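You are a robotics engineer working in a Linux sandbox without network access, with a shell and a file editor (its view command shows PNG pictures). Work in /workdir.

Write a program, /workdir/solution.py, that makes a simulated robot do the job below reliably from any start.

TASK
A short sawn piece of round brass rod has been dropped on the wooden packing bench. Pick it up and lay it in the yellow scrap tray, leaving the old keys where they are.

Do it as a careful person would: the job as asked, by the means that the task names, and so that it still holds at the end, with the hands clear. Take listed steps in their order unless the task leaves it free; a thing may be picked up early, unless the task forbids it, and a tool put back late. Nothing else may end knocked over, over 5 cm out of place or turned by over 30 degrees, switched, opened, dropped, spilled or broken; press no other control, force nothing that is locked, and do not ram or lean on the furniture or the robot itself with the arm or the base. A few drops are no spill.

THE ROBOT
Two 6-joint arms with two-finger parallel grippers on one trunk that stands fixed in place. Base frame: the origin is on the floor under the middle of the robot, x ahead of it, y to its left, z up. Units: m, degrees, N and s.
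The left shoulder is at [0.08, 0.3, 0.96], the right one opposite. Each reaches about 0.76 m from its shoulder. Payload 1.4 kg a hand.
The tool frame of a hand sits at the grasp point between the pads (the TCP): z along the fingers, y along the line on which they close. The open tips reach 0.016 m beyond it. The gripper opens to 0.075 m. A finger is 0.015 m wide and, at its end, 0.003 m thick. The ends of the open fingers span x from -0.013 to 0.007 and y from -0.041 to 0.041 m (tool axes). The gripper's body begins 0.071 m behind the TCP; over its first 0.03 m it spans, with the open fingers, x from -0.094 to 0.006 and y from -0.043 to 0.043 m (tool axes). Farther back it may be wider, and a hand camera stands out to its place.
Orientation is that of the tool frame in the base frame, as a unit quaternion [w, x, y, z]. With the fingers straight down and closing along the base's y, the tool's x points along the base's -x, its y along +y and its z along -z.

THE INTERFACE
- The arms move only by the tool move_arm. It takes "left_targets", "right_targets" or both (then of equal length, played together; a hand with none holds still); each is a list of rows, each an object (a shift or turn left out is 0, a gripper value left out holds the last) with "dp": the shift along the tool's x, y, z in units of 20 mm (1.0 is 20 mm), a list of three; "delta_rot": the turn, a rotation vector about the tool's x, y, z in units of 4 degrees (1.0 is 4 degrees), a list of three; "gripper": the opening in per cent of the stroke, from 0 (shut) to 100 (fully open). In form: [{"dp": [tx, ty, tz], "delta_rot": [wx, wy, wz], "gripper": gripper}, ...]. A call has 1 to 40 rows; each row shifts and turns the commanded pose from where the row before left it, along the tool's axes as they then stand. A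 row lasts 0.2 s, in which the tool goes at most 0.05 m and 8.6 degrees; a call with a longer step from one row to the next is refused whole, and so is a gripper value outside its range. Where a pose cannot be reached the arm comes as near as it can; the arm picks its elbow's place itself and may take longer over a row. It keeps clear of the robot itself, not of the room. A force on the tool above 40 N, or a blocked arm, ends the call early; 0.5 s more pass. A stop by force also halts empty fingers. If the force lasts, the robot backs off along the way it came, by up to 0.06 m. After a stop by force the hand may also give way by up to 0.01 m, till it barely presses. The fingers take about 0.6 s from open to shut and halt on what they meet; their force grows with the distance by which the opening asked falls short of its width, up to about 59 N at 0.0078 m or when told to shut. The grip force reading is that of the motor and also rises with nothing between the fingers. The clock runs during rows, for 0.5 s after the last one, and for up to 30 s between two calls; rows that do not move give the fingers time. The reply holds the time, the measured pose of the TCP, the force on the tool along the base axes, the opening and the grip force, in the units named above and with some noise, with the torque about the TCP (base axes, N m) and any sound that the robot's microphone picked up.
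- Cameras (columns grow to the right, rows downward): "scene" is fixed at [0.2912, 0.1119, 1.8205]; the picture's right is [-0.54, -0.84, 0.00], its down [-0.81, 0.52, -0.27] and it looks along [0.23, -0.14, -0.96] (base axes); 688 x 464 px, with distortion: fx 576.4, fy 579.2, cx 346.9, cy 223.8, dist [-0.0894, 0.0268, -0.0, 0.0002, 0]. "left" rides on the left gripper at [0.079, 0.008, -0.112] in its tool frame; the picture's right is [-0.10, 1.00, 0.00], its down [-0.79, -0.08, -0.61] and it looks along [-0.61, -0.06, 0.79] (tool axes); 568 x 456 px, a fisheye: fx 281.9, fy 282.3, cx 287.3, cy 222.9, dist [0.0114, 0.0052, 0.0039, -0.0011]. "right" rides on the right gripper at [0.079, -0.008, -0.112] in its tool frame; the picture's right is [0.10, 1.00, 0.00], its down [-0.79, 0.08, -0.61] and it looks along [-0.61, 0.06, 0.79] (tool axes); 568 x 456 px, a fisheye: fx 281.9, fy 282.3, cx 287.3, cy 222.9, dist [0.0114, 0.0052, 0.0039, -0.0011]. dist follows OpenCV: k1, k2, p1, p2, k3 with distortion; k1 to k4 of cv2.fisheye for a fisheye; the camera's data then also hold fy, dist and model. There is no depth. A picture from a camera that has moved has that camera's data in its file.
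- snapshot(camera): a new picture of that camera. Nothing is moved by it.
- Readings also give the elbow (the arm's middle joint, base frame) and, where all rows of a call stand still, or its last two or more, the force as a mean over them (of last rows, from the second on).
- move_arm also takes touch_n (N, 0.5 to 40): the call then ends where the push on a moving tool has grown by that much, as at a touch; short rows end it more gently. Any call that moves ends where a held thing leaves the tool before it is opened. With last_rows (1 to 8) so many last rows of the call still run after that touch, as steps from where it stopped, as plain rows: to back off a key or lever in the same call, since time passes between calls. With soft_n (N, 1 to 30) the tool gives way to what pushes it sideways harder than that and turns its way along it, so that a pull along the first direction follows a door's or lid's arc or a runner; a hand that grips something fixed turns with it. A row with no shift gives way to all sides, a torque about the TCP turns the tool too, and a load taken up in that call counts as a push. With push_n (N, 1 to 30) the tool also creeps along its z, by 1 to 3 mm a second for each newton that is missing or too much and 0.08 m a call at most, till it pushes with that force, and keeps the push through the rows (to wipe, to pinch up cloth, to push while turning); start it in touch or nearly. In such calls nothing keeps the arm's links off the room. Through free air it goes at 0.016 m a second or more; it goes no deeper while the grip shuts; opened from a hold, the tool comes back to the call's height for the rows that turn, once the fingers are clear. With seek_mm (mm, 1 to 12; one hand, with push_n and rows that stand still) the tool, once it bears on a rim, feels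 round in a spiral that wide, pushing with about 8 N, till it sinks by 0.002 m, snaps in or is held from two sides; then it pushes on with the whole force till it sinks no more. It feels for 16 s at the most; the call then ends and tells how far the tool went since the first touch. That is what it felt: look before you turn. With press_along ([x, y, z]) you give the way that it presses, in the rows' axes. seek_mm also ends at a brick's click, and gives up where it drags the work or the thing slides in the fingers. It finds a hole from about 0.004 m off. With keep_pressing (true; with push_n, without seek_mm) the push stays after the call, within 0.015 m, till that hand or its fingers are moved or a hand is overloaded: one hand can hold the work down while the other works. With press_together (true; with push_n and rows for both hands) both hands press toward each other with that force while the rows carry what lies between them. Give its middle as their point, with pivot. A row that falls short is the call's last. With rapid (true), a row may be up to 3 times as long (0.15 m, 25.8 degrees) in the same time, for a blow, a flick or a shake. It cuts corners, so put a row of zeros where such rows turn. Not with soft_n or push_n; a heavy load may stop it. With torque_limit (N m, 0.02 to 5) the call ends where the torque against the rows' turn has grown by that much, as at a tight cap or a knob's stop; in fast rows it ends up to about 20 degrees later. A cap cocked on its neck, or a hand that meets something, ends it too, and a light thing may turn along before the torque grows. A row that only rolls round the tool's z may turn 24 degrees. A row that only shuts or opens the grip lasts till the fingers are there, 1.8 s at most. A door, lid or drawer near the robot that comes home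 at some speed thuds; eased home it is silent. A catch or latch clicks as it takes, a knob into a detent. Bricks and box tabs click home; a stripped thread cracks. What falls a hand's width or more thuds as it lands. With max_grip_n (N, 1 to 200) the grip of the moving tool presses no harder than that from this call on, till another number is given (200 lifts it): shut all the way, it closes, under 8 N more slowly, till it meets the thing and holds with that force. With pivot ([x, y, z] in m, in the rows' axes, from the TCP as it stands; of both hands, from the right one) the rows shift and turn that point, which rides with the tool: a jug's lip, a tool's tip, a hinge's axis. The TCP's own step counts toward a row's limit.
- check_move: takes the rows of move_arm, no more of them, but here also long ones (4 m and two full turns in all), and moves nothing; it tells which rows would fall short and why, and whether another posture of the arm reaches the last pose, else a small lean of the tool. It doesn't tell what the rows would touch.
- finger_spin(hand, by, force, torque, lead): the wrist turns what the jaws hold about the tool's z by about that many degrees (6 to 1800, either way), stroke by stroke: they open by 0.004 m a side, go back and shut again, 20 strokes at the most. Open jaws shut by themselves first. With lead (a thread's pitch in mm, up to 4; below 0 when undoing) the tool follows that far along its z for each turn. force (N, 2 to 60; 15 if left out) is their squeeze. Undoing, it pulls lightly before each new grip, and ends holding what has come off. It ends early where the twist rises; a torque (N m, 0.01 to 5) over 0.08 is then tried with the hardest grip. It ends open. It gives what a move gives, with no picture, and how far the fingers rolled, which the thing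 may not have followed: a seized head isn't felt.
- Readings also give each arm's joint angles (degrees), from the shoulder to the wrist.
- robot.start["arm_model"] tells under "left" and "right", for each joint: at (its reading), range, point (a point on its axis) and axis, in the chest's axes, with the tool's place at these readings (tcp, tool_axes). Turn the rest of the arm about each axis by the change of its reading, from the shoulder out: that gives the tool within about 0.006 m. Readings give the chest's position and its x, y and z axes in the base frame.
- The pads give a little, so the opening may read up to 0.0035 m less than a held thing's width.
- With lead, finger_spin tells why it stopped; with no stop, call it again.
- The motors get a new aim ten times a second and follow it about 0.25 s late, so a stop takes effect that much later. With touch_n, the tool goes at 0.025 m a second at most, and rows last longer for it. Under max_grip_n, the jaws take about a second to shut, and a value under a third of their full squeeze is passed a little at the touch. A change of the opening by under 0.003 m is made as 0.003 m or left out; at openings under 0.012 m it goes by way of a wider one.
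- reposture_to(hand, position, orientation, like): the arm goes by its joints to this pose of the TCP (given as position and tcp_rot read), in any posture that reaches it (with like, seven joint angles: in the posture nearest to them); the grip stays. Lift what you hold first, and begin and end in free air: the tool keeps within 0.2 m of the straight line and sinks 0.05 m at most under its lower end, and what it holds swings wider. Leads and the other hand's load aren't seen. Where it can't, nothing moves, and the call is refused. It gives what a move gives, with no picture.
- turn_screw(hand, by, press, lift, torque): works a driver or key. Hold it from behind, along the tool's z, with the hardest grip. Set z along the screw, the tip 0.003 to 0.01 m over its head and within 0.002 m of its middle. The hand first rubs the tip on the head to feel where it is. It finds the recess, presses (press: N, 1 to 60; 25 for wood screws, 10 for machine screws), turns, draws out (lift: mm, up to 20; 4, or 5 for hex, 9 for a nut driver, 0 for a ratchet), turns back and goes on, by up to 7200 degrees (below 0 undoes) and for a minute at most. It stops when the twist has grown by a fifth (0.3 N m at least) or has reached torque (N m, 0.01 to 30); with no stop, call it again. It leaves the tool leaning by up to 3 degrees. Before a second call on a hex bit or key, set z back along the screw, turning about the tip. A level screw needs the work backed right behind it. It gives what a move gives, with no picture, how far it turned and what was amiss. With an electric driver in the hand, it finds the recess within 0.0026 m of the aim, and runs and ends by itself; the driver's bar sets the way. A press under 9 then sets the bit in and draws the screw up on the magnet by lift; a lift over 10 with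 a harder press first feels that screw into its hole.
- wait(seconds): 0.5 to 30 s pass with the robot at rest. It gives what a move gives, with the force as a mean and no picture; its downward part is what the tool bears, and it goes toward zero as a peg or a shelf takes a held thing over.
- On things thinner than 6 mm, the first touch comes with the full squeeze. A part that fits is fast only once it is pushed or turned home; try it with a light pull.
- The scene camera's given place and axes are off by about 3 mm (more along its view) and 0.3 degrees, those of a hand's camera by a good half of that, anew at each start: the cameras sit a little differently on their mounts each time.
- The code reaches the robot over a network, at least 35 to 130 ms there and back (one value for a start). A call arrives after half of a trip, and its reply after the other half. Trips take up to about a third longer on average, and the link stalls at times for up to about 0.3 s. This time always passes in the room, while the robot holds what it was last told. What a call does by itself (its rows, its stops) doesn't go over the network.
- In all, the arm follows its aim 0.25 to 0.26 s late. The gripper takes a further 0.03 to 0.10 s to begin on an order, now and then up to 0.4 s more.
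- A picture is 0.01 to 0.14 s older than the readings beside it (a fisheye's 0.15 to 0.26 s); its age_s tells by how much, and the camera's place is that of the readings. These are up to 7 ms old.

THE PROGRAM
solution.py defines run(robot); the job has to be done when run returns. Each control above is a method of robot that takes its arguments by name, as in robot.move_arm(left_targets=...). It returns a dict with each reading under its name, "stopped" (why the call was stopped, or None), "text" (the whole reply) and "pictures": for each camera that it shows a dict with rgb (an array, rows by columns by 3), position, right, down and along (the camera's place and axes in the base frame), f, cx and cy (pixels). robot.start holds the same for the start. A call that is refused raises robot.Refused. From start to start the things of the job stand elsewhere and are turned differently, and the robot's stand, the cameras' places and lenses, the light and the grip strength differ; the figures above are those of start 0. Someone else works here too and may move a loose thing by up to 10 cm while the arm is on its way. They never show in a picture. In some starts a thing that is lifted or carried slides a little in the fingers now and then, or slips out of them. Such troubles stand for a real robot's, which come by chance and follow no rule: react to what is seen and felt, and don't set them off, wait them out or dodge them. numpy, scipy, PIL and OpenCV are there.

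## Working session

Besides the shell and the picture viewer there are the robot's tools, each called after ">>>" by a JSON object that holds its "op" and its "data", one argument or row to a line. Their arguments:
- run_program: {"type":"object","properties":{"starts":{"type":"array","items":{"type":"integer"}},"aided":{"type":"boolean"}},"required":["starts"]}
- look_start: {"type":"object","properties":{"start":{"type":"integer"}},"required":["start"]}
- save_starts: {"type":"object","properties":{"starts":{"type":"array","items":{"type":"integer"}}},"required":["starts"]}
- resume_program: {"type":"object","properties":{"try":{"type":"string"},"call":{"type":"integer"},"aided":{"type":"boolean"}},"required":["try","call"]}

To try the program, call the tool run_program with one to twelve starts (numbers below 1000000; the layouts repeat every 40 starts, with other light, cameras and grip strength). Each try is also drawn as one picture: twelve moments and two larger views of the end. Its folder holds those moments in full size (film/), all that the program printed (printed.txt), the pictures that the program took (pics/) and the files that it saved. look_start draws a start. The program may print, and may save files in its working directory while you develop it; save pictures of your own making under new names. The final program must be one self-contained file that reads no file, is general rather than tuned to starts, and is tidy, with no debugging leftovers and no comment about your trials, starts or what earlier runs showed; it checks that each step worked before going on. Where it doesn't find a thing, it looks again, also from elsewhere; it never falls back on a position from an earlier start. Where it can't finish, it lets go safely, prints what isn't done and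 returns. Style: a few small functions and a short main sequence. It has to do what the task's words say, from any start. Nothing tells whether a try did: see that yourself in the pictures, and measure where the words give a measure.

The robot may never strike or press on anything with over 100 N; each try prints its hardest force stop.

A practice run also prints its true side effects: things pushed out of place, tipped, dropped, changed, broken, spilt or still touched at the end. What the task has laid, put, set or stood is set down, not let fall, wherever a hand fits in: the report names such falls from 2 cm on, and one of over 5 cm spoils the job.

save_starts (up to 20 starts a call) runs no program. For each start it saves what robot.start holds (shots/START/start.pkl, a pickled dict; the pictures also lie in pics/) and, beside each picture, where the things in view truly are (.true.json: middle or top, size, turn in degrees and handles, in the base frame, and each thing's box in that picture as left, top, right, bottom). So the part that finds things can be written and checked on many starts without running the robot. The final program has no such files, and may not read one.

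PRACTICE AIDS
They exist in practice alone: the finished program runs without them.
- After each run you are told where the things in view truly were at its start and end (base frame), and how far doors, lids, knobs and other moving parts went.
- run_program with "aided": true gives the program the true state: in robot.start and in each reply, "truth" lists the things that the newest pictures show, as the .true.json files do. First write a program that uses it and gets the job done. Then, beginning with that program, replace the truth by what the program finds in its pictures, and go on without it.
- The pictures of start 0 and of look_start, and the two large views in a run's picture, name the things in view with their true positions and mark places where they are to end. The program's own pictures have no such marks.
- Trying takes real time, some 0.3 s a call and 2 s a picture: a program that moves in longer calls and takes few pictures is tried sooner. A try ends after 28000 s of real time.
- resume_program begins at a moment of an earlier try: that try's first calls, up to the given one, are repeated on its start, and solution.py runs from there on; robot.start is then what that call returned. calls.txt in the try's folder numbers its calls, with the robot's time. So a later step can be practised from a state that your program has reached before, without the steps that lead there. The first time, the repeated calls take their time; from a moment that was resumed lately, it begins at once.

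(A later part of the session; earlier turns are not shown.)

>>> {"op": "run_program", "data": {
  "starts": [0,5,21,26,28,37,3,31,14,15,18,36],
  "aided": true
}}

```text
start 0: the program ran to its end; ended at 73 s after 35 calls; force stops 0; side effects: none; picture: runs/011_start0/film.png
truly, at the start (base frame, m): plug follower middle [0.733, 0.085, 0.886], turned -45.0 degrees; brass scrap tray top [0.583, -0.079, 0.883], turned 109.0 degrees; brass scrap tray middle [0.583, -0.079, 0.895], turned 109.0 degrees; shop rag middle [0.652, -0.451, 0.881], its own corners [[0.5, -0.335, 0.881], [0.533, -0.593, 0.881], [0.794, -0.563, 0.881], [0.762, -0.306, 0.883]], 100% lying open; polishing cloth middle [0.6, 0.551, 0.881], its own corners [[0.448, 0.627, 0.881], [0.449, 0.623, 0.883], [0.749, 0.623, 0.883], [0.749, 0.624, 0.881]], 52% lying open; old key middle [0.77, -0.249, 0.881], turned -76.0 degrees; old key middle [0.82, -0.229, 0.881], turned -65.0 degrees
truly, at the end (base frame, m): plug follower middle [0.59, -0.076, 0.889], turned -69.0 degrees; brass scrap tray top [0.583, -0.079, 0.883], turned 109.0 degrees; brass scrap tray middle [0.583, -0.079, 0.895], turned 109.0 degrees; shop rag middle [0.652, -0.451, 0.881], its own corners [[0.5, -0.335, 0.881], [0.533, -0.593, 0.881], [0.794, -0.563, 0.881], [0.762, -0.306, 0.883]], 100% lying open; polishing cloth middle [0.6, 0.551, 0.881], its own corners [[0.448, 0.627, 0.881], [0.449, 0.623, 0.883], [0.749, 0.623, 0.883], [0.749, 0.624, 0.881]], 52% lying open
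Done: the rod lies in the yellow tray.

start 5: the program ran to its end; ended at 282 s after 92 calls; force stops 5, the hardest at 40 N; side effects: none; picture: runs/011_start5/film.png
truly, at the start (base frame, m): plug follower middle [0.81, 0.083, 0.886], turned 157.0 degrees; brass scrap tray top [0.692, -0.193, 0.883], turned 87.0 degrees; brass scrap tray middle [0.692, -0.193, 0.895], turned 87.0 degrees; polishing cloth middle [0.65, 0.501, 0.881], its own corners [[0.498, 0.577, 0.881], [0.499, 0.573, 0.883], [0.799, 0.573, 0.883], [0.799, 0.574, 0.881]], 52% lying open; shop rag middle [0.702, -0.501, 0.881], its own corners [[0.55, -0.385, 0.881], [0.583, -0.643, 0.881], [0.844, -0.613, 0.881], [0.812, -0.356, 0.883]], 100% lying open; old key middle [0.82, -0.299, 0.881], turned -76.0 degrees
truly, at the end (base frame, m): plug follower middle [0.82, 0.078, 0.886], turned 155.0 degrees; brass scrap tray top [0.692, -0.193, 0.883], turned 87.0 degrees; brass scrap tray middle [0.692, -0.193, 0.895], turned 87.0 degrees; polishing cloth middle [0.65, 0.501, 0.881], its own corners [[0.498, 0.577, 0.881], [0.499, 0.573, 0.883], [0.799, 0.573, 0.883], [0.799, 0.574, 0.881]], 52% lying open; shop rag middle [0.702, -0.501, 0.881], its own corners [[0.55, -0.385, 0.881], [0.583, -0.643, 0.881], [0.844, -0.613, 0.881], [0.812, -0.356, 0.883]], 100% lying open
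Setback: the left arm was stopped (stopped in row 1 (left hand): the force on the tool passed its limit at 40 N (the readings are from after the stop); the commanded pose is now the measured one).
Setback: the left arm was stopped (stopped in row 2 (left hand): the force on the tool passed its limit at 40 N (the readings are from after the stop); the commanded pose is now the measured one).
Setback: the left arm was stopped (stopped in row 4 (left hand): the force on the tool passed its limit at 40 N (the readings are from after the stop); the commanded pose is now the measured one).
Setback: the left arm was stopped (stopped in row 4 (left hand): the force on the tool passed its limit at 40 N (the readings are from after the stop); the commanded pose is now the measured one).
Setback: the left arm was stopped (stopped in row 4 (left hand): the force on the tool passed its limit at 40 N (the readings are from after the stop); the commanded pose is now the measured one).
Not done: the rod has not been seen lying in the yellow tray.

start 21: the program ran to its end; ended at 47 s after 24 calls; force stops 0; side effects: none; picture: runs/011_start21/film.png
truly, at the start (base frame, m): plug follower middle [0.469, 0.593, 0.886], turned -97.0 degrees; brass scrap tray top [0.431, 0.337, 0.883], turned -75.0 degrees; polishing cloth middle [0.035, 0.814, 0.881], its own corners [[-0.127, 0.76, 0.881], [-0.123, 0.757, 0.883], [0.089, 0.97, 0.883], [0.089, 0.971, 0.881]], 52% lying open; brass scrap tray middle [0.431, 0.337, 0.895], turned -75.0 degrees; old key middle [0.357, 0.825, 0.881], turned -55.0 degrees; old key middle [0.379, 0.875, 0.881], turned -63.0 degrees
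truly, at the end (base frame, m): plug follower middle [0.428, 0.343, 0.889], turned 128.0 degrees; brass scrap tray top [0.433, 0.339, 0.883], turned -75.0 degrees; polishing cloth middle [0.035, 0.814, 0.881], its own corners [[-0.127, 0.76, 0.881], [-0.123, 0.757, 0.883], [0.089, 0.97, 0.883], [0.089, 0.971, 0.881]], 52% lying open; brass scrap tray middle [0.433, 0.339, 0.895], turned -75.0 degrees; old key middle [0.357, 0.825, 0.881], turned -55.0 degrees; old key middle [0.379, 0.875, 0.881], turned -63.0 degrees
Done: the rod lies in the yellow tray.

start 26: the program ran to its end; ended at 86 s after 46 calls; force stops 0; side effects: none; picture: runs/011_start26/film.png
truly, at the start (base frame, m): plug follower middle [0.508, 0.261, 0.886], turned -153.0 degrees; brass scrap tray top [0.585, -0.075, 0.883], turned 62.0 degrees; brass scrap tray middle [0.585, -0.075, 0.895], turned 62.0 degrees; shop rag middle [0.652, -0.451, 0.881], its own corners [[0.5, -0.335, 0.881], [0.533, -0.593, 0.881], [0.794, -0.563, 0.881], [0.762, -0.306, 0.883]], 100% lying open; polishing cloth middle [0.6, 0.551, 0.881], its own corners [[0.448, 0.627, 0.881], [0.449, 0.623, 0.883], [0.749, 0.623, 0.883], [0.749, 0.624, 0.881]], 52% lying open; old key middle [0.77, -0.249, 0.881], turned -76.0 degrees; old key middle [0.82, -0.229, 0.881], turned -65.0 degrees
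truly, at the end (base frame, m): plug follower middle [0.586, -0.085, 0.889], turned -131.0 degrees; brass scrap tray top [0.587, -0.077, 0.883], turned 62.0 degrees; brass scrap tray middle [0.587, -0.077, 0.895], turned 62.0 degrees; shop rag middle [0.652, -0.451, 0.881], its own corners [[0.5, -0.335, 0.881], [0.533, -0.593, 0.881], [0.794, -0.563, 0.881], [0.762, -0.306, 0.883]], 100% lying open; polishing cloth middle [0.6, 0.551, 0.881], its own corners [[0.448, 0.627, 0.881], [0.449, 0.623, 0.883], [0.749, 0.623, 0.883], [0.749, 0.624, 0.881]], 52% lying open
Done: the rod lies in the yellow tray.

start 28: the program ran to its end; ended at 68 s after 34 calls; force stops 0; side effects: none; picture: runs/011_start28/film.png
truly, at the start (base frame, m): plug follower middle [0.68, 0.213, 0.886], turned 148.0 degrees; brass scrap tray top [0.655, 0.041, 0.883], turned -53.0 degrees; shop rag middle [0.652, -0.401, 0.881], its own corners [[0.5, -0.285, 0.881], [0.533, -0.543, 0.881], [0.794, -0.513, 0.881], [0.762, -0.256, 0.883]], 100% lying open; old key middle [0.74, 0.381, 0.881], turned -100.0 degrees; polishing cloth middle [0.6, 0.601, 0.881], its own corners [[0.448, 0.677, 0.881], [0.449, 0.673, 0.883], [0.749, 0.673, 0.883], [0.749, 0.674, 0.881]], 52% lying open; brass scrap tray middle [0.655, 0.041, 0.895], turned -53.0 degrees; old key middle [0.77, -0.199, 0.881], turned -76.0 degrees; old key middle [0.79, 0.401, 0.881], turned -108.0 degrees; old key middle [0.82, -0.179, 0.881], turned -65.0 degrees
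truly, at the end (base frame, m): plug follower middle [0.66, 0.044, 0.889], turned 135.0 degrees; brass scrap tray top [0.655, 0.041, 0.883], turned -53.0 degrees; shop rag middle [0.652, -0.401, 0.881], its own corners [[0.5, -0.285, 0.881], [0.533, -0.543, 0.881], [0.794, -0.513, 0.881], [0.762, -0.256, 0.883]], 100% lying open; polishing cloth middle [0.6, 0.601, 0.881], its own corners [[0.448, 0.677, 0.881], [0.449, 0.673, 0.883], [0.749, 0.673, 0.883], [0.749, 0.674, 0.881]], 52% lying open; brass scrap tray middle [0.655, 0.041, 0.895], turned -53.0 degrees; old key middle [0.74, 0.381, 0.881], turned -100.0 degrees
Setback: the rod is not in the left hand.
Done: the rod lies in the yellow tray.

start 37: the program ran to its end; ended at 85 s after 44 calls; force stops 0; side effects: none; picture: runs/011_start37/film.png
truly, at the start (base frame, m): plug follower middle [0.631, 0.102, 0.886], turned -126.0 degrees; brass scrap tray top [0.711, -0.111, 0.883], turned -164.0 degrees; polishing cloth middle [0.6, 0.501, 0.881], its own corners [[0.448, 0.577, 0.881], [0.449, 0.573, 0.883], [0.749, 0.573, 0.883], [0.749, 0.574, 0.881]], 52% lying open; shop rag middle [0.652, -0.501, 0.881], its own corners [[0.5, -0.385, 0.881], [0.533, -0.643, 0.881], [0.794, -0.613, 0.881], [0.762, -0.356, 0.883]], 100% lying open; brass scrap tray middle [0.711, -0.111, 0.895], turned -164.0 degrees; old key middle [0.77, -0.299, 0.881], turned -76.0 degrees; old key middle [0.77, 0.24, 0.881], turned -100.0 degrees; old key middle [0.82, -0.279, 0.881], turned -65.0 degrees; old key middle [0.82, 0.26, 0.881], turned -108.0 degrees
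truly, at the end (base frame, m): plug follower middle [0.704, -0.105, 0.889], turned 152.0 degrees; brass scrap tray top [0.712, -0.111, 0.883], turned -164.0 degrees; polishing cloth middle [0.6, 0.501, 0.881], its own corners [[0.448, 0.577, 0.881], [0.449, 0.573, 0.883], [0.749, 0.573, 0.883], [0.749, 0.574, 0.881]], 52% lying open; shop rag middle [0.652, -0.501, 0.881], its own corners [[0.5, -0.385, 0.881], [0.533, -0.643, 0.881], [0.794, -0.613, 0.881], [0.762, -0.356, 0.883]], 100% lying open; brass scrap tray middle [0.712, -0.111, 0.895], turned -164.0 degrees
Done: the rod lies in the yellow tray.

start 3: the program ran to its end; ended at 45 s after 24 calls; force stops 0; side effects: none; picture: runs/011_start3/film.png
truly, at the start (base frame, m): plug follower middle [0.592, 0.004, 0.886], turned -57.0 degrees; brass scrap tray top [0.664, -0.133, 0.883], turned -23.0 degrees; brass scrap tray middle [0.664, -0.133, 0.895], turned -23.0 degrees; polishing cloth middle [0.65, 0.501, 0.881], its own corners [[0.498, 0.577, 0.881], [0.499, 0.573, 0.883], [0.799, 0.573, 0.883], [0.799, 0.574, 0.881]], 52% lying open; shop rag middle [0.702, -0.501, 0.881], its own corners [[0.55, -0.385, 0.881], [0.583, -0.643, 0.881], [0.844, -0.613, 0.881], [0.812, -0.356, 0.883]], 100% lying open; old key middle [0.82, -0.299, 0.881], turned -76.0 degrees; old key middle [0.82, 0.213, 0.881], turned -100.0 degrees
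truly, at the end (base frame, m): plug follower middle [0.679, -0.129, 0.889], turned -20.0 degrees; brass scrap tray top [0.664, -0.133, 0.883], turned -23.0 degrees; brass scrap tray middle [0.664, -0.133, 0.895], turned -23.0 degrees; polishing cloth middle [0.65, 0.501, 0.881], its own corners [[0.498, 0.577, 0.881], [0.499, 0.573, 0.883], [0.799, 0.573, 0.883], [0.799, 0.574, 0.881]], 52% lying open; shop rag middle [0.702, -0.501, 0.881], its own corners [[0.55, -0.385, 0.881], [0.583, -0.643, 0.881], [0.844, -0.613, 0.881], [0.812, -0.356, 0.883]], 100% lying open
Done: the rod lies in the yellow tray.

start 31: the program ran to its end; ended at 96 s after 49 calls; force stops 0; side effects: none; picture: runs/011_start31/film.png
truly, at the start (base frame, m): plug follower middle [0.646, 0.083, 0.886], turned 75.0 degrees; brass scrap tray top [0.621, -0.147, 0.883], turned 74.0 degrees; brass scrap tray middle [0.621, -0.147, 0.895], turned 74.0 degrees; shop rag middle [0.702, -0.451, 0.881], its own corners [[0.55, -0.335, 0.881], [0.583, -0.593, 0.881], [0.844, -0.563, 0.881], [0.812, -0.306, 0.883]], 100% lying open; polishing cloth middle [0.65, 0.551, 0.881], its own corners [[0.498, 0.627, 0.881], [0.499, 0.623, 0.883], [0.799, 0.623, 0.883], [0.799, 0.624, 0.881]], 52% lying open; old key middle [0.82, -0.249, 0.881], turned -76.0 degrees
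truly, at the end (base frame, m): plug follower middle [0.624, -0.144, 0.889], turned -115.0 degrees; brass scrap tray top [0.621, -0.147, 0.883], turned 74.0 degrees; brass scrap tray middle [0.621, -0.147, 0.895], turned 74.0 degrees; shop rag middle [0.702, -0.451, 0.881], its own corners [[0.55, -0.335, 0.881], [0.583, -0.593, 0.881], [0.844, -0.563, 0.881], [0.812, -0.306, 0.883]], 100% lying open; polishing cloth middle [0.65, 0.551, 0.881], its own corners [[0.498, 0.627, 0.881], [0.499, 0.623, 0.883], [0.799, 0.623, 0.883], [0.799, 0.624, 0.881]], 52% lying open
Setback: the left arm was stopped (stopped in row 9 (left hand): the held thing left the tool; the commanded pose is now the measured one).
Setback: the rod is not in the left hand.
Done: the rod lies in the yellow tray.

start 14: the program ran to its end; ended at 51 s after 26 calls; force stops 0; side effects: none; picture: runs/011_start14/film.png
truly, at the start (base frame, m): plug follower middle [0.614, 0.21, 0.886], turned -151.0 degrees; brass scrap tray top [0.648, -0.063, 0.883], turned 87.0 degrees; shop rag middle [0.652, -0.401, 0.881], its own corners [[0.5, -0.285, 0.881], [0.533, -0.543, 0.881], [0.794, -0.513, 0.881], [0.762, -0.256, 0.883]], 100% lying open; brass scrap tray middle [0.648, -0.063, 0.895], turned 87.0 degrees; polishing cloth middle [0.6, 0.601, 0.881], its own corners [[0.448, 0.677, 0.881], [0.449, 0.673, 0.883], [0.749, 0.673, 0.883], [0.749, 0.674, 0.881]], 52% lying open; old key middle [0.77, -0.199, 0.881], turned -76.0 degrees; old key middle [0.82, -0.179, 0.881], turned -65.0 degrees
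truly, at the end (base frame, m): plug follower middle [0.677, -0.061, 0.889], turned 89.0 degrees; brass scrap tray top [0.641, -0.058, 0.883], turned 89.0 degrees; shop rag middle [0.652, -0.401, 0.881], its own corners [[0.5, -0.285, 0.881], [0.533, -0.543, 0.881], [0.794, -0.513, 0.881], [0.762, -0.256, 0.883]], 100% lying open; brass scrap tray middle [0.641, -0.058, 0.895], turned 89.0 degrees; polishing cloth middle [0.6, 0.601, 0.881], its own corners [[0.448, 0.677, 0.881], [0.449, 0.673, 0.883], [0.749, 0.673, 0.883], [0.749, 0.674, 0.881]], 52% lying open
Done: the rod lies in the yellow tray.

start 15: the program ran to its end; ended at 57 s after 28 calls; force stops 0; side effects: none; picture: runs/011_start15/film.png
truly, at the start (base frame, m): plug follower middle [0.645, 0.218, 0.886], turned 121.0 degrees; brass scrap tray top [0.653, -0.055, 0.883], turned -62.0 degrees; shop rag middle [0.652, -0.451, 0.881], its own corners [[0.5, -0.335, 0.881], [0.533, -0.593, 0.881], [0.794, -0.563, 0.881], [0.762, -0.306, 0.883]], 100% lying open; polishing cloth middle [0.6, 0.551, 0.881], its own corners [[0.448, 0.627, 0.881], [0.449, 0.623, 0.883], [0.749, 0.623, 0.883], [0.749, 0.624, 0.881]], 52% lying open; brass scrap tray middle [0.653, -0.055, 0.895], turned -62.0 degrees; old key middle [0.77, -0.249, 0.881], turned -76.0 degrees; old key middle [0.805, 0.331, 0.881], turned -100.0 degrees; old key middle [0.82, -0.229, 0.881], turned -65.0 degrees
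truly, at the end (base frame, m): plug follower middle [0.673, -0.04, 0.889], turned 105.0 degrees; brass scrap tray top [0.664, -0.061, 0.883], turned -62.0 degrees; shop rag middle [0.652, -0.451, 0.881], its own corners [[0.5, -0.335, 0.881], [0.533, -0.593, 0.881], [0.794, -0.563, 0.881], [0.762, -0.306, 0.883]], 100% lying open; polishing cloth middle [0.6, 0.551, 0.881], its own corners [[0.448, 0.627, 0.881], [0.449, 0.623, 0.883], [0.749, 0.623, 0.883], [0.749, 0.624, 0.881]], 52% lying open; brass scrap tray middle [0.664, -0.061, 0.895], turned -62.0 degrees
Setback: the rod is no longer where it was.
Done: the rod lies in the yellow tray.

start 18: the program ran to its end; ended at 71 s after 34 calls; force stops 0; side effects: none; picture: runs/011_start18/film.png
truly, at the start (base frame, m): plug follower middle [0.654, 0.113, 0.886], turned -159.0 degrees; brass scrap tray top [0.651, -0.093, 0.883], turned 116.0 degrees; shop rag middle [0.652, -0.451, 0.881], its own corners [[0.5, -0.335, 0.881], [0.533, -0.593, 0.881], [0.794, -0.563, 0.881], [0.762, -0.306, 0.883]], 100% lying open; brass scrap tray middle [0.651, -0.093, 0.895], turned 116.0 degrees; polishing cloth middle [0.6, 0.551, 0.881], its own corners [[0.448, 0.627, 0.881], [0.449, 0.623, 0.883], [0.749, 0.623, 0.883], [0.749, 0.624, 0.881]], 52% lying open; old key middle [0.77, -0.249, 0.881], turned -76.0 degrees; old key middle [0.82, -0.229, 0.881], turned -65.0 degrees
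truly, at the end (base frame, m): plug follower middle [0.658, -0.087, 0.889], turned 91.0 degrees; brass scrap tray top [0.648, -0.092, 0.883], turned 116.0 degrees; shop rag middle [0.652, -0.451, 0.881], its own corners [[0.5, -0.335, 0.881], [0.533, -0.593, 0.881], [0.794, -0.563, 0.881], [0.762, -0.306, 0.883]], 100% lying open; polishing cloth middle [0.6, 0.551, 0.881], its own corners [[0.448, 0.627, 0.881], [0.449, 0.623, 0.883], [0.749, 0.623, 0.883], [0.749, 0.624, 0.881]], 52% lying open; brass scrap tray middle [0.648, -0.092, 0.895], turned 116.0 degrees
Setback: the rod is not in the left hand.
Done: the rod lies in the yellow tray.

start 36: the program ran to its end; ended at 71 s after 33 calls; force stops 0; side effects: none; picture: runs/011_start36/film.png
truly, at the start (base frame, m): plug follower middle [0.6, 0.134, 0.886], turned -133.0 degrees; brass scrap tray top [0.675, -0.068, 0.883], turned -99.0 degrees; shop rag middle [0.652, -0.451, 0.881], its own corners [[0.5, -0.335, 0.881], [0.533, -0.593, 0.881], [0.794, -0.563, 0.881], [0.762, -0.306, 0.883]], 100% lying open; old key middle [0.705, 0.331, 0.881], turned -100.0 degrees; polishing cloth middle [0.6, 0.551, 0.881], its own corners [[0.448, 0.627, 0.881], [0.449, 0.623, 0.883], [0.749, 0.623, 0.883], [0.749, 0.624, 0.881]], 52% lying open; brass scrap tray middle [0.675, -0.068, 0.895], turned -99.0 degrees; old key middle [0.755, 0.351, 0.881], turned -108.0 degrees; old key middle [0.77, -0.249, 0.881], turned -76.0 degrees; old key middle [0.82, -0.229, 0.881], turned -65.0 degrees
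truly, at the end (base frame, m): plug follower middle [0.692, -0.068, 0.889], turned 101.0 degrees; brass scrap tray top [0.673, -0.07, 0.883], turned -99.0 degrees; shop rag middle [0.652, -0.451, 0.881], its own corners [[0.5, -0.335, 0.881], [0.533, -0.593, 0.881], [0.794, -0.563, 0.881], [0.762, -0.306, 0.883]], 100% lying open; polishing cloth middle [0.6, 0.551, 0.881], its own corners [[0.448, 0.627, 0.881], [0.449, 0.623, 0.883], [0.749, 0.623, 0.883], [0.749, 0.624, 0.881]], 52% lying open; old key middle [0.705, 0.331, 0.881], turned -100.0 degrees; brass scrap tray middle [0.673, -0.07, 0.895], turned -99.0 degrees; old key middle [0.755, 0.351, 0.881], turned -108.0 degrees
Setback: the rod is not in the left hand.
Done: the rod lies in the yellow tray.
```

```bash
cd /workdir; cut -c1-200 runs/011_start5/log.txt | grep -v 'TEXT\|park.move' | head -70
```

```text
   2.4 l travel.move            [0.3203, 0.2972, 0.9796] e[ 0. -1. -0.] F[ 3. -0.  2.] w0.0750 g0  ROD [0.81, 0.083, 0.886] y157.0 t0 TRAY [0.692, -0.193] y87.0
   4.7 r travel.move            [0.3223, -0.3025, 0.9784] e[ 2. -0. -2.] F[3. 1. 2.] w0.0750 g0  ROD [0.81, 0.083, 0.886] y157.0 t0
      snap 0 scene  ROD [0.81, 0.083, 0.886] y157.0 t0
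   survey Thing(xy=array([0.8066, 0.0914]), heading=155) 0.08569955 Thing(xy=array([ 0.692, -0.186]), heading=87)
   draw left 20.299137962700332 [   0.7759    0.1056    0.9    -115.6104    0.       60.    ] [-0.1156  0.0323  0.      0.      0.      0.    ] (np.float64(0.5121336755447026), np.True_)
  14.8 l travel.move            [0.7625, 0.1076, 0.956] e[-1. -1.  6.] F[-16.   4.  -0.] w0.0000 g38  ROD [0.81, 0.083, 0.886] y157.0 t0
      snap 1 left  ROD [0.81, 0.083, 0.886] y157.0 t0
   sideways [0.0088 0.0066 0.     0.     0.     0.    ] 0.0929856 [   0.7759    0.1056    0.9    -115.6104    0.       60.    ]
      snap 2 scene  ROD [0.81, 0.083, 0.886] y157.0 t0
  18.7 l sink.move              [0.7804, 0.1099, 0.9648] e[ 3. -4. 45.] F[-29.   8.   2.] w0.0000 g39  ROD [0.81, 0.083, 0.886] y157.0 t0
  19.5 l sink.move              [0.7773, 0.1099, 0.9327] e[  4.  -5. -10.] F[ 2.  0. -2.] w0.0000 g0 stopped in row 1 (left hand): the force on the tool passed its limit at 40 N (the readings are from
Setback: the left arm was stopped (stopped in row 1 (left hand): the force on the tool passed its limit at 40 N (the readings are from after the stop); the commanded pose is now the measured one).
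  25.8 l travel.move            [0.3202, 0.3, 0.9825] e[0. 2. 3.] F[ 6. -1.  1.] w0.0000 g0  ROD [0.81, 0.083, 0.886] y157.0 t0
      snap 3 scene  ROD [0.81, 0.083, 0.886] y157.0 t0
   survey Thing(xy=array([0.8063, 0.0907]), heading=160) 0.08559538 Thing(xy=array([ 0.692, -0.186]), heading=87)
   draw left 20.157102489654584 [   0.7742    0.1017    0.9    -115.6654    0.       60.    ] [-0.1155  0.0324  0.      0.      0.      0.    ] (np.float64(0.5116667137563493), np.True_)
  35.5 l travel.move            [0.76, 0.1043, 0.9701] e[-3. -1. 20.] F[-15.   5.  -1.] w0.0000 g0  ROD [0.81, 0.083, 0.886] y157.0 t0
      snap 4 left  ROD [0.81, 0.083, 0.886] y157.0 t0
   sideways [0.0091 0.0071 0.     0.     0.     0.    ] 0.06355381 [   0.7742    0.1017    0.9    -115.6654    0.       60.    ]
      snap 5 scene  ROD [0.81, 0.083, 0.886] y157.0 t0
  39.2 l sink.move              [0.7802, 0.1081, 0.9678] e[ 4. -3. 48.] F[-19.   4.   1.] w0.0000 g0  ROD [0.81, 0.083, 0.886] y157.0 t0
  40.0 l sink.move              [0.7795, 0.1081, 0.9477] e[ 7. -4.  2.] F[14. -5. -1.] w0.0000 g0 stopped in row 2 (left hand): the force on the tool passed its limit at 40 N (the readings are from af
Setback: the left arm was stopped (stopped in row 2 (left hand): the force on the tool passed its limit at 40 N (the readings are from after the stop); the commanded pose is now the measured one).
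  46.6 l travel.move            [0.3192, 0.2975, 0.9833] e[-1. -1.  3.] F[ 7. -2.  2.] w0.0000 g0  ROD [0.81, 0.083, 0.886] y157.0 t0
      snap 6 scene  ROD [0.81, 0.083, 0.886] y157.0 t0
   survey Thing(xy=array([0.8065, 0.0908]), heading=160) 0.08426061 Thing(xy=array([ 0.692, -0.186]), heading=87)
   draw left 20.21050264303748 [   0.7744    0.1018    0.9    -115.6583    0.       60.    ] [-0.1155  0.0324  0.      0.      0.      0.    ] (np.float64(0.5118434454032946), np.True_)
  56.3 l travel.move            [0.7605, 0.1036, 0.974] e[-2. -1. 24.] F[-17.   5.  -2.] w0.0000 g0  ROD [0.81, 0.083, 0.886] y157.0 t0
      snap 7 left  ROD [0.81, 0.083, 0.886] y157.0 t0
   sideways [-0.0046 -0.0036  0.      0.      0.      0.    ] 0.084177114 [   0.7744    0.1018    0.9    -115.6583    0.       60.    ]
      snap 8 scene  ROD [0.81, 0.083, 0.886] y157.0 t0
  60.1 l sink.move              [0.7715, 0.0971, 0.9312] e[ 2. -1. 11.] F[12. -3.  1.] w0.0000 g0  ROD [0.81, 0.083, 0.886] y157.0 t0
  61.0 l sink.move              [0.7726, 0.097, 0.9294] e[ 3. -1. 20.] F[11. -3.  0.] w0.0000 g0  ROD [0.811, 0.083, 0.886] y157.0 t0
  64.8 l draw_nearer.move       [0.6557, 0.1311, 0.9154] e[1. 1. 6.] F[ 8. -2. -2.] w0.0000 g0  ROD [0.811, 0.083, 0.886] y157.0 t0
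  71.4 l travel.move            [0.3208, 0.2984, 0.9845] e[1. 0. 5.] F[ 3. -0.  2.] w0.0000 g0  ROD [0.811, 0.083, 0.886] y157.0 t0
      snap 9 scene  ROD [0.811, 0.083, 0.886] y157.0 t0
   survey Thing(xy=array([0.8076, 0.0916]), heading=155) 0.083293535 Thing(xy=array([ 0.692, -0.186]), heading=87)
   draw left 20.57571838259225 [   0.7769    0.1058    0.9    -115.5794    0.       60.    ] [-0.1156  0.0322  0.      0.      0.      0.    ] (np.float64(0.5130158026925545), np.True_)
  80.8 l travel.move            [0.7617, 0.1081, 0.9796] e[-2. -1. 30.] F[ 6. -2.  2.] w0.0000 g0  ROD [0.811, 0.083, 0.886] y157.0 t0
      snap 10 left  ROD [0.811, 0.083, 0.886] y157.0 t0
   sideways [-0.0049 -0.0038  0.      0.      0.      0.    ] 0.08300382 [   0.7769    0.1058    0.9    -115.5794    0.       60.    ]
      snap 11 scene  ROD [0.811, 0.083, 0.886] y157.0 t0
  84.6 l sink.move              [0.7709, 0.1035, 0.9259] e[-1.  2.  6.] F[ 6. -2. -2.] w0.0000 g0  ROD [0.813, 0.081, 0.886] y157.0 t0
  85.8 l sink.move              [0.7737, 0.1017, 0.9168] e[ 2. -0. 13.] F[15. -5. -0.] w0.0000 g0  ROD [0.818, 0.079, 0.886] y155.0 t0
  86.8 l sink.move              [0.7741, 0.1019, 0.9159] e[ 2. -0. 21.] F[ 4. -1.  1.] w0.0000 g0  ROD [0.819, 0.078, 0.886] y155.0 t0
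  90.4 l draw_nearer.move       [0.6629, 0.1334, 0.9137] e[ 7. -1. 19.] F[ 8. -2. -1.] w0.0000 g0  ROD [0.82, 0.078, 0.886] y155.0 t0
  97.1 l travel.move            [0.32, 0.298, 0.985] e[ 0. -0.  5.] F[ 4. -0.  2.] w0.0000 g0  ROD [0.82, 0.078, 0.886] y155.0 t0
      snap 12 scene  ROD [0.82, 0.078, 0.886] y155.0 t0
   survey Thing(xy=array([0.8146, 0.0857]), heading=155) 0.08554604 Thing(xy=array([ 0.692, -0.186]), heading=87)
   draw left 24.235039965026548 [   0.7835    0.1001    0.8993 -115.8546    0.       63.    ] [-0.1154  0.0328  0.      0.      0.      0.    ] (np.float64(0.5137410732478779), np.True_)
 106.7 l travel.move            [0.768, 0.1028, 0.9707] e[-3. -1. 21.] F[-16.   4.   0.] w0.0000 g0  ROD [0.82, 0.078, 0.886] y155.0 t0
      snap 13 left  ROD [0.82, 0.078, 0.886] y155.0 t0
   sideways [-0.0029 -0.0023  0.      0.      0.      0.    ] 0.065110564 [   0.7835    0.1001    0.8993 -115.8546    0.       63.    ]
      snap 14 scene  ROD [0.82, 0.078, 0.886] y155.0 t0
 110.7 l sink.move              [0.781, 0.0985, 0.9421] e[ 0.  1. 23.] F[-1.  1. -2.] w0.0000 g0 stopped in row 4 (left hand): the force on the tool passed its limit at 40 N (the readings are from aft
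Setback: the left arm was stopped (stopped in row 4 (left hand): the force on the tool passed its limit at 40 N (the readings are from after the stop); the commanded pose is now the measured one).
 117.1 l travel.move            [0.3212, 0.2988, 0.9817] e[1. 1. 2.] F[ 4. -0.  1.] w0.0000 g0  ROD [0.82, 0.078, 0.886] y155.0 t0
      snap 15 scene  ROD [0.82, 0.078, 0.886] y155.0 t0
   survey Thing(xy=array([0.814, 0.086]), heading=155) 0.09078888 Thing(xy=array([ 0.692, -0.186]), heading=87)
   draw left 24.010939450853616 [   0.7829    0.1004    0.8993 -115.845     0.       63.    ] [-0.1154  0.0328  0.      0.      0.      0.    ] (np.float64(0.5130514226224804), np.True_)
 126.6 l travel.move            [0.7705, 0.1011, 0.969] e[-1. -3. 20.] F[-12.   3.  -1.] w0.0000 g0  ROD [0.82, 0.078, 0.886] y155.0 t0
      snap 16 left  ROD [0.82, 0.078, 0.886] y155.0 t0
   sideways [0.0037 0.0028 0.     0.     0.     0.    ] 0.13228013 [   0.7829    0.1004    0.8993 -115.845     0.       63.    ]
      snap 17 scene  ROD [0.82, 0.078, 0.886] y155.0 t0
 130.3 l sink.move              [0.7792, 0.099, 0.9388] e[-4. -5. 20.] F[-8.  2. -2.] w0.0000 g0 stopped in row 4 (left hand): the force on the tool passed its limit at 40 N (the readings are from aft
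Setback: the left arm was stopped (stopped in row 4 (left hand): the force on the tool passed its limit at 40 N (the readings are from after the stop); the commanded pose is now the measured one).
 136.7 l travel.move            [0.3195, 0.2982, 0.9842] e[-0.  0.  4.] F[ 4. -0.  2.] w0.0000 g0  ROD [0.82, 0.078, 0.886] y155.0 t0
      snap 18 scene  ROD [0.82, 0.078, 0.886] y155.0 t0
   survey Thing(xy=array([0.8143, 0.0853]), heading=155) 0.094436325 Thing(xy=array([ 0.692, -0.186]), heading=87)
   draw left 24.160835406551318 [   0.7832    0.0997    0.8993 -115.8895    0.       63.    ] [-0.1154  0.0329  0.      0.      0.      0.    ] (np.float64(0.5135149548700536), np.True_)
```

```bash
cd /workdir && cut -c1-200 runs/011_start31/log.txt | grep -v 'park.move' | head -50; for s in 28 18 36; do echo == $s; cut -c1-200 runs/011_start$s/log.txt | sed -n '4,/Setback/p'; done
```

```text
   2.4 l travel.move            [0.3204, 0.2981, 0.9787] e[ 0.  0. -1.] F[ 3. -0.  1.] w0.0750 g0  ROD [0.646, 0.083, 0.886] y75.0 t0 TRAY [0.621, -0.147] y74.0
   4.5 r travel.move            [0.3194, -0.2997, 0.9792] e[-1. -0. -1.] F[2. 2. 1.] w0.0750 g0  ROD [0.646, 0.083, 0.886] y75.0 t0
      snap 0 scene  ROD [0.646, 0.083, 0.886] y75.0 t0
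   survey Thing(xy=array([0.6473, 0.0782]), heading=75) 0.10770926 Thing(xy=array([ 0.622, -0.152]), heading=75)
   grip left 7.4 [  0.6428   0.0881   0.8968 -60.692   45.       4.    ] 0 0.07
  11.5 l travel.move            [0.6273, 0.0926, 0.9582] e[-1. -1.  9.] F[1. 0. 2.] w0.0700 g0  ROD [0.646, 0.083, 0.886] y75.0 t0
      snap 1 left  ROD [0.646, 0.083, 0.886] y75.0 t0
   sideways [0.0029 0.0018 0.     0.     0.     0.    ] 0.10562483 [  0.6428   0.0881   0.8993 -60.692   45.       4.    ]
      snap 2 scene  ROD [0.646, 0.083, 0.886] y75.0 t0
  14.7 l pick_up.move           [0.6298, 0.0941, 0.9497] e[-0. -1.  5.] F[-10.   2.  -1.] w0.0700 g0  ROD [0.646, 0.083, 0.886] y75.0 t0
  15.8 l sink.move              [0.6384, 0.0925, 0.9279] e[ 0. -0.  9.] F[-1. -1.  2.] w0.0700 g0  ROD [0.646, 0.083, 0.886] y75.0 t0
  16.8 l sink.move              [0.6422, 0.0912, 0.9156] e[-0.  0. 10.] F[-0.  0.  2.] w0.0700 g0  ROD [0.646, 0.083, 0.886] y75.0 t0
  17.8 l sink.move              [0.6453, 0.0901, 0.9035] e[-0.  0. 10.] F[-1.  0.  1.] w0.0700 g0  ROD [0.646, 0.083, 0.886] y75.0 t0
  18.7 l sink.move              [0.6457, 0.0897, 0.8944] e[-0. -0. 13.] F[3. 1. 4.] w0.0700 g0  ROD [0.646, 0.083, 0.886] y75.0 t0
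  19.7 l sink.move              [0.6454, 0.0879, 0.8929] e[-0. -2. 21.] F[7. 1. 6.] w0.0701 g0  ROD [0.646, 0.083, 0.886] y75.0 t0
  23.0 l pick_up.shut           [0.6506, 0.087, 0.8918] e[ 5. -3. 21.] F[-1.  2.  4.] w0.0113 g50  ROD [0.657, 0.079, 0.886] y119.0 t0
  26.0 l lift.move              [0.6244, 0.097, 0.9487] e[-3.  1. -3.] F[10. -2.  2.] w0.0113 g50  ROD [0.63, 0.088, 0.941] y119.0 t4
   lay 9.572883436095701 [ 0.5601 -0.0027  0.8963 15.4655 45.      0.    ] felt -0.0050167690327777015 rod [ 0.5601 -0.0027] Thing(xy=array([ 0.622, -0.152]), heading=75)
  28.5 l carry.move             [0.5876, 0.028, 0.9408] e[ 32.  28. -10.] F[ 1. -2.  1.] w0.0000 g34 stopped in row 9 (left hand): the held thing left the tool; the commanded pose is now the measured 
      TEXT t: 28.5 / left_position: [0.5876, 0.028, 0.9408] / left_tcp_rot: [0.374, 0.09, 0.923, -0.022] / left_wrist_force: [1.1, -1.5, 0.6] / left_wrist_torque: [-0.01, 0.02, 0.03] / left_gripper_wi
Setback: the left arm was stopped (stopped in row 9 (left hand): the held thing left the tool; the commanded pose is now the measured one).
  32.9 l travel.move            [0.3222, 0.3009, 0.9775] e[ 2.  3. -2.] F[ 4. -1.  1.] w0.0000 g34  ROD [0.609, 0.06, 0.886] y143.0 t1
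      snap 3 scene  ROD [0.609, 0.06, 0.886] y143.0 t1
   survey Thing(xy=array([0.6089, 0.0563]), heading=145) 0.13875355 Thing(xy=array([ 0.622, -0.152]), heading=75)
   grip left 0.4 [  0.6026   0.0617   0.8977 -33.9386  35.       4.    ] 0 0.07
  40.3 l travel.move            [0.5971, 0.0711, 0.9575] e[1. 7. 7.] F[1. 1. 2.] w0.0701 g0  ROD [0.609, 0.06, 0.886] y143.0 t1
      snap 4 left  ROD [0.609, 0.06, 0.886] y143.0 t1
   sideways [0.0032 0.0042 0.     0.     0.     0.    ] 0.14019841 [  0.6026   0.0617   0.9001 -33.9386  35.       4.    ]
      snap 5 scene  ROD [0.609, 0.06, 0.886] y143.0 t1
  43.5 l pick_up.move           [0.5989, 0.0723, 0.9514] e[-1.  4.  6.] F[-5.  2. -1.] w0.0701 g0  ROD [0.609, 0.06, 0.886] y143.0 t1
  44.7 l sink.move              [0.6058, 0.0692, 0.926] e[-0.  3.  6.] F[ 1. -1.  1.] w0.0701 g0  ROD [0.644, -0.012, 0.886] y142.0 t1
  45.9 l sink.move              [0.6065, 0.0688, 0.9081] e[1. 3. 4.] F[ 1. -0.  2.] w0.0701 g0  ROD [0.65, -0.024, 0.886] y142.0 t1
  47.0 l sink.move              [0.6063, 0.0676, 0.8972] e[ 0.  2. 11.] F[ 6. -3.  5.] w0.0701 g0  ROD [0.65, -0.024, 0.886] y142.0 t1
  48.0 l sink.move              [0.6061, 0.0668, 0.8962] e[ 0.  1. 21.] F[ 3. -1.  8.] w0.0701 g0  ROD [0.65, -0.024, 0.886] y142.0 t1
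  51.8 l pick_up.shut           [0.6036, 0.0593, 0.8951] e[-2. -7. 22.] F[-9.  3.  3.] w0.0000 g39  ROD [0.65, -0.024, 0.886] y142.0 t1
Setback: the rod is not in the left hand.
  56.6 l travel.move            [0.3245, 0.2985, 0.9772] e[ 5.  0. -3.] F[ 3. -1.  1.] w0.0000 g38  ROD [0.65, -0.024, 0.886] y142.0 t1
      snap 6 scene  ROD [0.65, -0.024, 0.886] y142.0 t1
   survey Thing(xy=array([ 0.6513, -0.0275]), heading=145) 0.12328675 Thing(xy=array([ 0.622, -0.152]), heading=75)
   grip right 9.8 [  0.6264  -0.0076   0.8987 -25.2528  40.      20.    ] 0.02 0.07
  63.5 r travel.move            [0.606, -0.0164, 0.9622] e[-4. -1.  2.] F[3. 2. 3.] w0.0700 g0  ROD [0.65, -0.024, 0.886] y142.0 t1
      snap 7 right  ROD [0.65, -0.024, 0.886] y142.0 t1
   sideways [-0.0001 -0.0005  0.      0.      0.      0.    ] 0.12502348 [  0.6264  -0.0076   0.9106 -25.2528  40.      20.    ]
      snap 8 scene  ROD [0.65, -0.024, 0.886] y142.0 t1
  66.8 r pick_up.move           [0.6082, -0.0158, 0.9589] e[-4. -0.  3.] F[6. 4. 3.] w0.0700 g0  ROD [0.65, -0.024, 0.886] y142.0 t1
  68.0 r sink.move              [0.6163, -0.0112, 0.9319] e[-4.  0.  1.] F[-10.  -7.  -2.] w0.0700 g0  ROD [0.65, -0.024, 0.886] y142.0 t1
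  69.1 r sink.move              [0.6214, -0.0069, 0.9139] e[-5.  1.  4.] F[-8. -5. -0.] w0.0700 g0  ROD [0.65, -0.024, 0.886] y142.0 t1
  70.3 r sink.move              [0.6229, -0.0081, 0.9034] e[-3.  0. 11.] F[4. 3. 6.] w0.0700 g0  ROD [0.65, -0.024, 0.886] y142.0 t1
  71.2 r sink.move              [0.6229, -0.0082, 0.9026] e[-3. -0. 21.] F[-6. -2.  7.] w0.0700 g0  ROD [0.65, -0.024, 0.886] y142.0 t1
  73.6 r pick_up.shut           [0.632, -0.0028, 0.894] e[ 6.  5. 21.] F[2. 3. 4.] w0.0118 g50  ROD [0.662, -0.007, 0.888] y159.0 t25
== 28
   survey Thing(xy=array([0.6733, 0.2199]), heading=145) 0.15554231 Thing(xy=array([0.648, 0.048]), heading=126)
   grip left 0.6 [  0.6571   0.2298   0.8968 -27.4402  40.       0.    ] 0.01 0.07
  12.2 l travel.move            [0.6551, 0.2288, 0.9553] e[-0. -1.  9.] F[-7. -1.  0.] w0.0699 g0  ROD [0.68, 0.213, 0.886] y148.0 t0
      snap 1 left  ROD [0.68, 0.213, 0.886] y148.0 t0
   sideways [-0.0017 -0.0029  0.      0.      0.      0.    ] 0.15712062 [  0.6571   0.2298   0.8968 -27.4402  40.       0.    ]
      snap 2 scene  ROD [0.68, 0.213, 0.886] y148.0 t0
  15.8 l pick_up.move           [0.6551, 0.2272, 0.9413] e[-0.  0. -0.] F[14. -1.  5.] w0.0699 g0  ROD [0.725, 0.224, 0.886] y148.0 t1
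  17.0 l sink.move              [0.655, 0.227, 0.9085] e[-0.  0. -8.] F[13. -1.  1.] w0.0699 g0  ROD [0.734, 0.226, 0.886] y148.0 t1
  18.6 l sink.move              [0.6543, 0.2263, 0.8987] e[-1. -1. 12.] F[8. 1. 7.] w0.0699 g0  ROD [0.734, 0.226, 0.886] y148.0 t1
  19.7 l sink.move              [0.6543, 0.2264, 0.8982] e[-1. -0. 21.] F[3. 1. 8.] w0.0699 g0  ROD [0.734, 0.226, 0.886] y148.0 t1
  22.4 l pick_up.shut           [0.6535, 0.2201, 0.897] e[-2. -7. 20.] F[-5.  0.  4.] w0.0000 g38  ROD [0.734, 0.226, 0.886] y148.0 t1
Setback: the rod is not in the left hand.
== 18
   survey Thing(xy=array([0.6557, 0.1128]), heading=20) 0.14414369 Thing(xy=array([ 0.652, -0.096]), heading=117)
   grip left 2.8 [  0.6384   0.1035   0.8988  17.5555  35.     -16.    ] 0.01 0.07
  11.8 l travel.move            [0.6279, 0.1071, 0.9596] e[-1.  0.  1.] F[ 8. -3.  2.] w0.0700 g0  ROD [0.654, 0.113, 0.886] y-159.0 t0
      snap 1 left  ROD [0.654, 0.113, 0.886] y-159.0 t1
   sideways [ 0.0002 -0.0013  0.      0.      0.      0.    ] 0.1263675 [  0.6384   0.1035   0.9084  17.5555  35.     -16.    ]
      snap 2 scene  ROD [0.627, 0.117, 0.886] y-159.0 t1
  15.1 l pick_up.move           [0.6287, 0.1061, 0.9591] e[-2.  1.  6.] F[-11.   3.  -3.] w0.0700 g0  ROD [0.574, 0.125, 0.886] y-159.0 t1
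  16.2 l sink.move              [0.639, 0.1026, 0.94] e[ 0.  0. 12.] F[0. 0. 1.] w0.0700 g0  ROD [0.574, 0.125, 0.886] y-159.0 t1
  17.2 l sink.move              [0.6374, 0.1027, 0.9201] e[-1.  0.  2.] F[ 4. -1.  2.] w0.0700 g0  ROD [0.574, 0.125, 0.886] y-159.0 t1
  18.4 l sink.move              [0.6391, 0.1022, 0.9071] e[ 0. -0.  9.] F[ 7. -2.  4.] w0.0700 g0  ROD [0.574, 0.125, 0.886] y-159.0 t1
  19.3 l sink.move              [0.6391, 0.1025, 0.9063] e[ 0.  0. 21.] F[ 7. -3.  8.] w0.0700 g0  ROD [0.574, 0.125, 0.886] y-159.0 t1
  21.8 l pick_up.shut           [0.6417, 0.1026, 0.8956] e[ 3.  0. 17.] F[-1.  0.  4.] w0.0000 g40  ROD [0.574, 0.125, 0.886] y-159.0 t1
Setback: the rod is not in the left hand.
== 36
   survey Thing(xy=array([0.6021, 0.1345]), heading=50) 0.11332068 Thing(xy=array([ 0.68, -0.07]), heading=81)
   grip left 1.4 [  0.5983   0.1276   0.8987  43.0271  30.     -12.    ] 0 0.07
  11.6 l travel.move            [0.5918, 0.1282, 0.9611] e[ 0. -2.  5.] F[-0.  0.  2.] w0.0700 g0  ROD [0.608, 0.13, 0.886] y-132.0 t0
      snap 1 left  ROD [0.627, 0.122, 0.886] y-132.0 t1
   sideways [-0.0007  0.0011  0.      0.      0.      0.    ] 0.11226622 [  0.5983   0.1276   0.906   43.0271  30.     -12.    ]
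      snap 2 scene  ROD [0.646, 0.113, 0.886] y-132.0 t1
  15.1 l pick_up.move           [0.5932, 0.128, 0.9558] e[-1. -2.  5.] F[ 4. -2.  2.] w0.0700 g0  ROD [0.664, 0.105, 0.886] y-131.0 t0
  16.3 l sink.move              [0.5973, 0.1275, 0.9232] e[-0. -1. -3.] F[ 5. -2.  1.] w0.0700 g0  ROD [0.664, 0.105, 0.886] y-131.0 t0
  17.8 l sink.move              [0.5962, 0.1284, 0.9038] e[-1. -0.  3.] F[ 7. -3.  3.] w0.0700 g0  ROD [0.664, 0.105, 0.886] y-131.0 t0
  19.0 l sink.move              [0.5959, 0.1289, 0.9028] e[-2.  0. 21.] F[ 5. -4. 10.] w0.0700 g0  ROD [0.664, 0.105, 0.886] y-131.0 t0
  23.0 l pick_up.shut           [0.5982, 0.1291, 0.8951] e[ 1.  0. 19.] F[-2.  0.  5.] w0.0000 g35  ROD [0.664, 0.105, 0.886] y-131.0 t0
Setback: the rod is not in the left hand.
```

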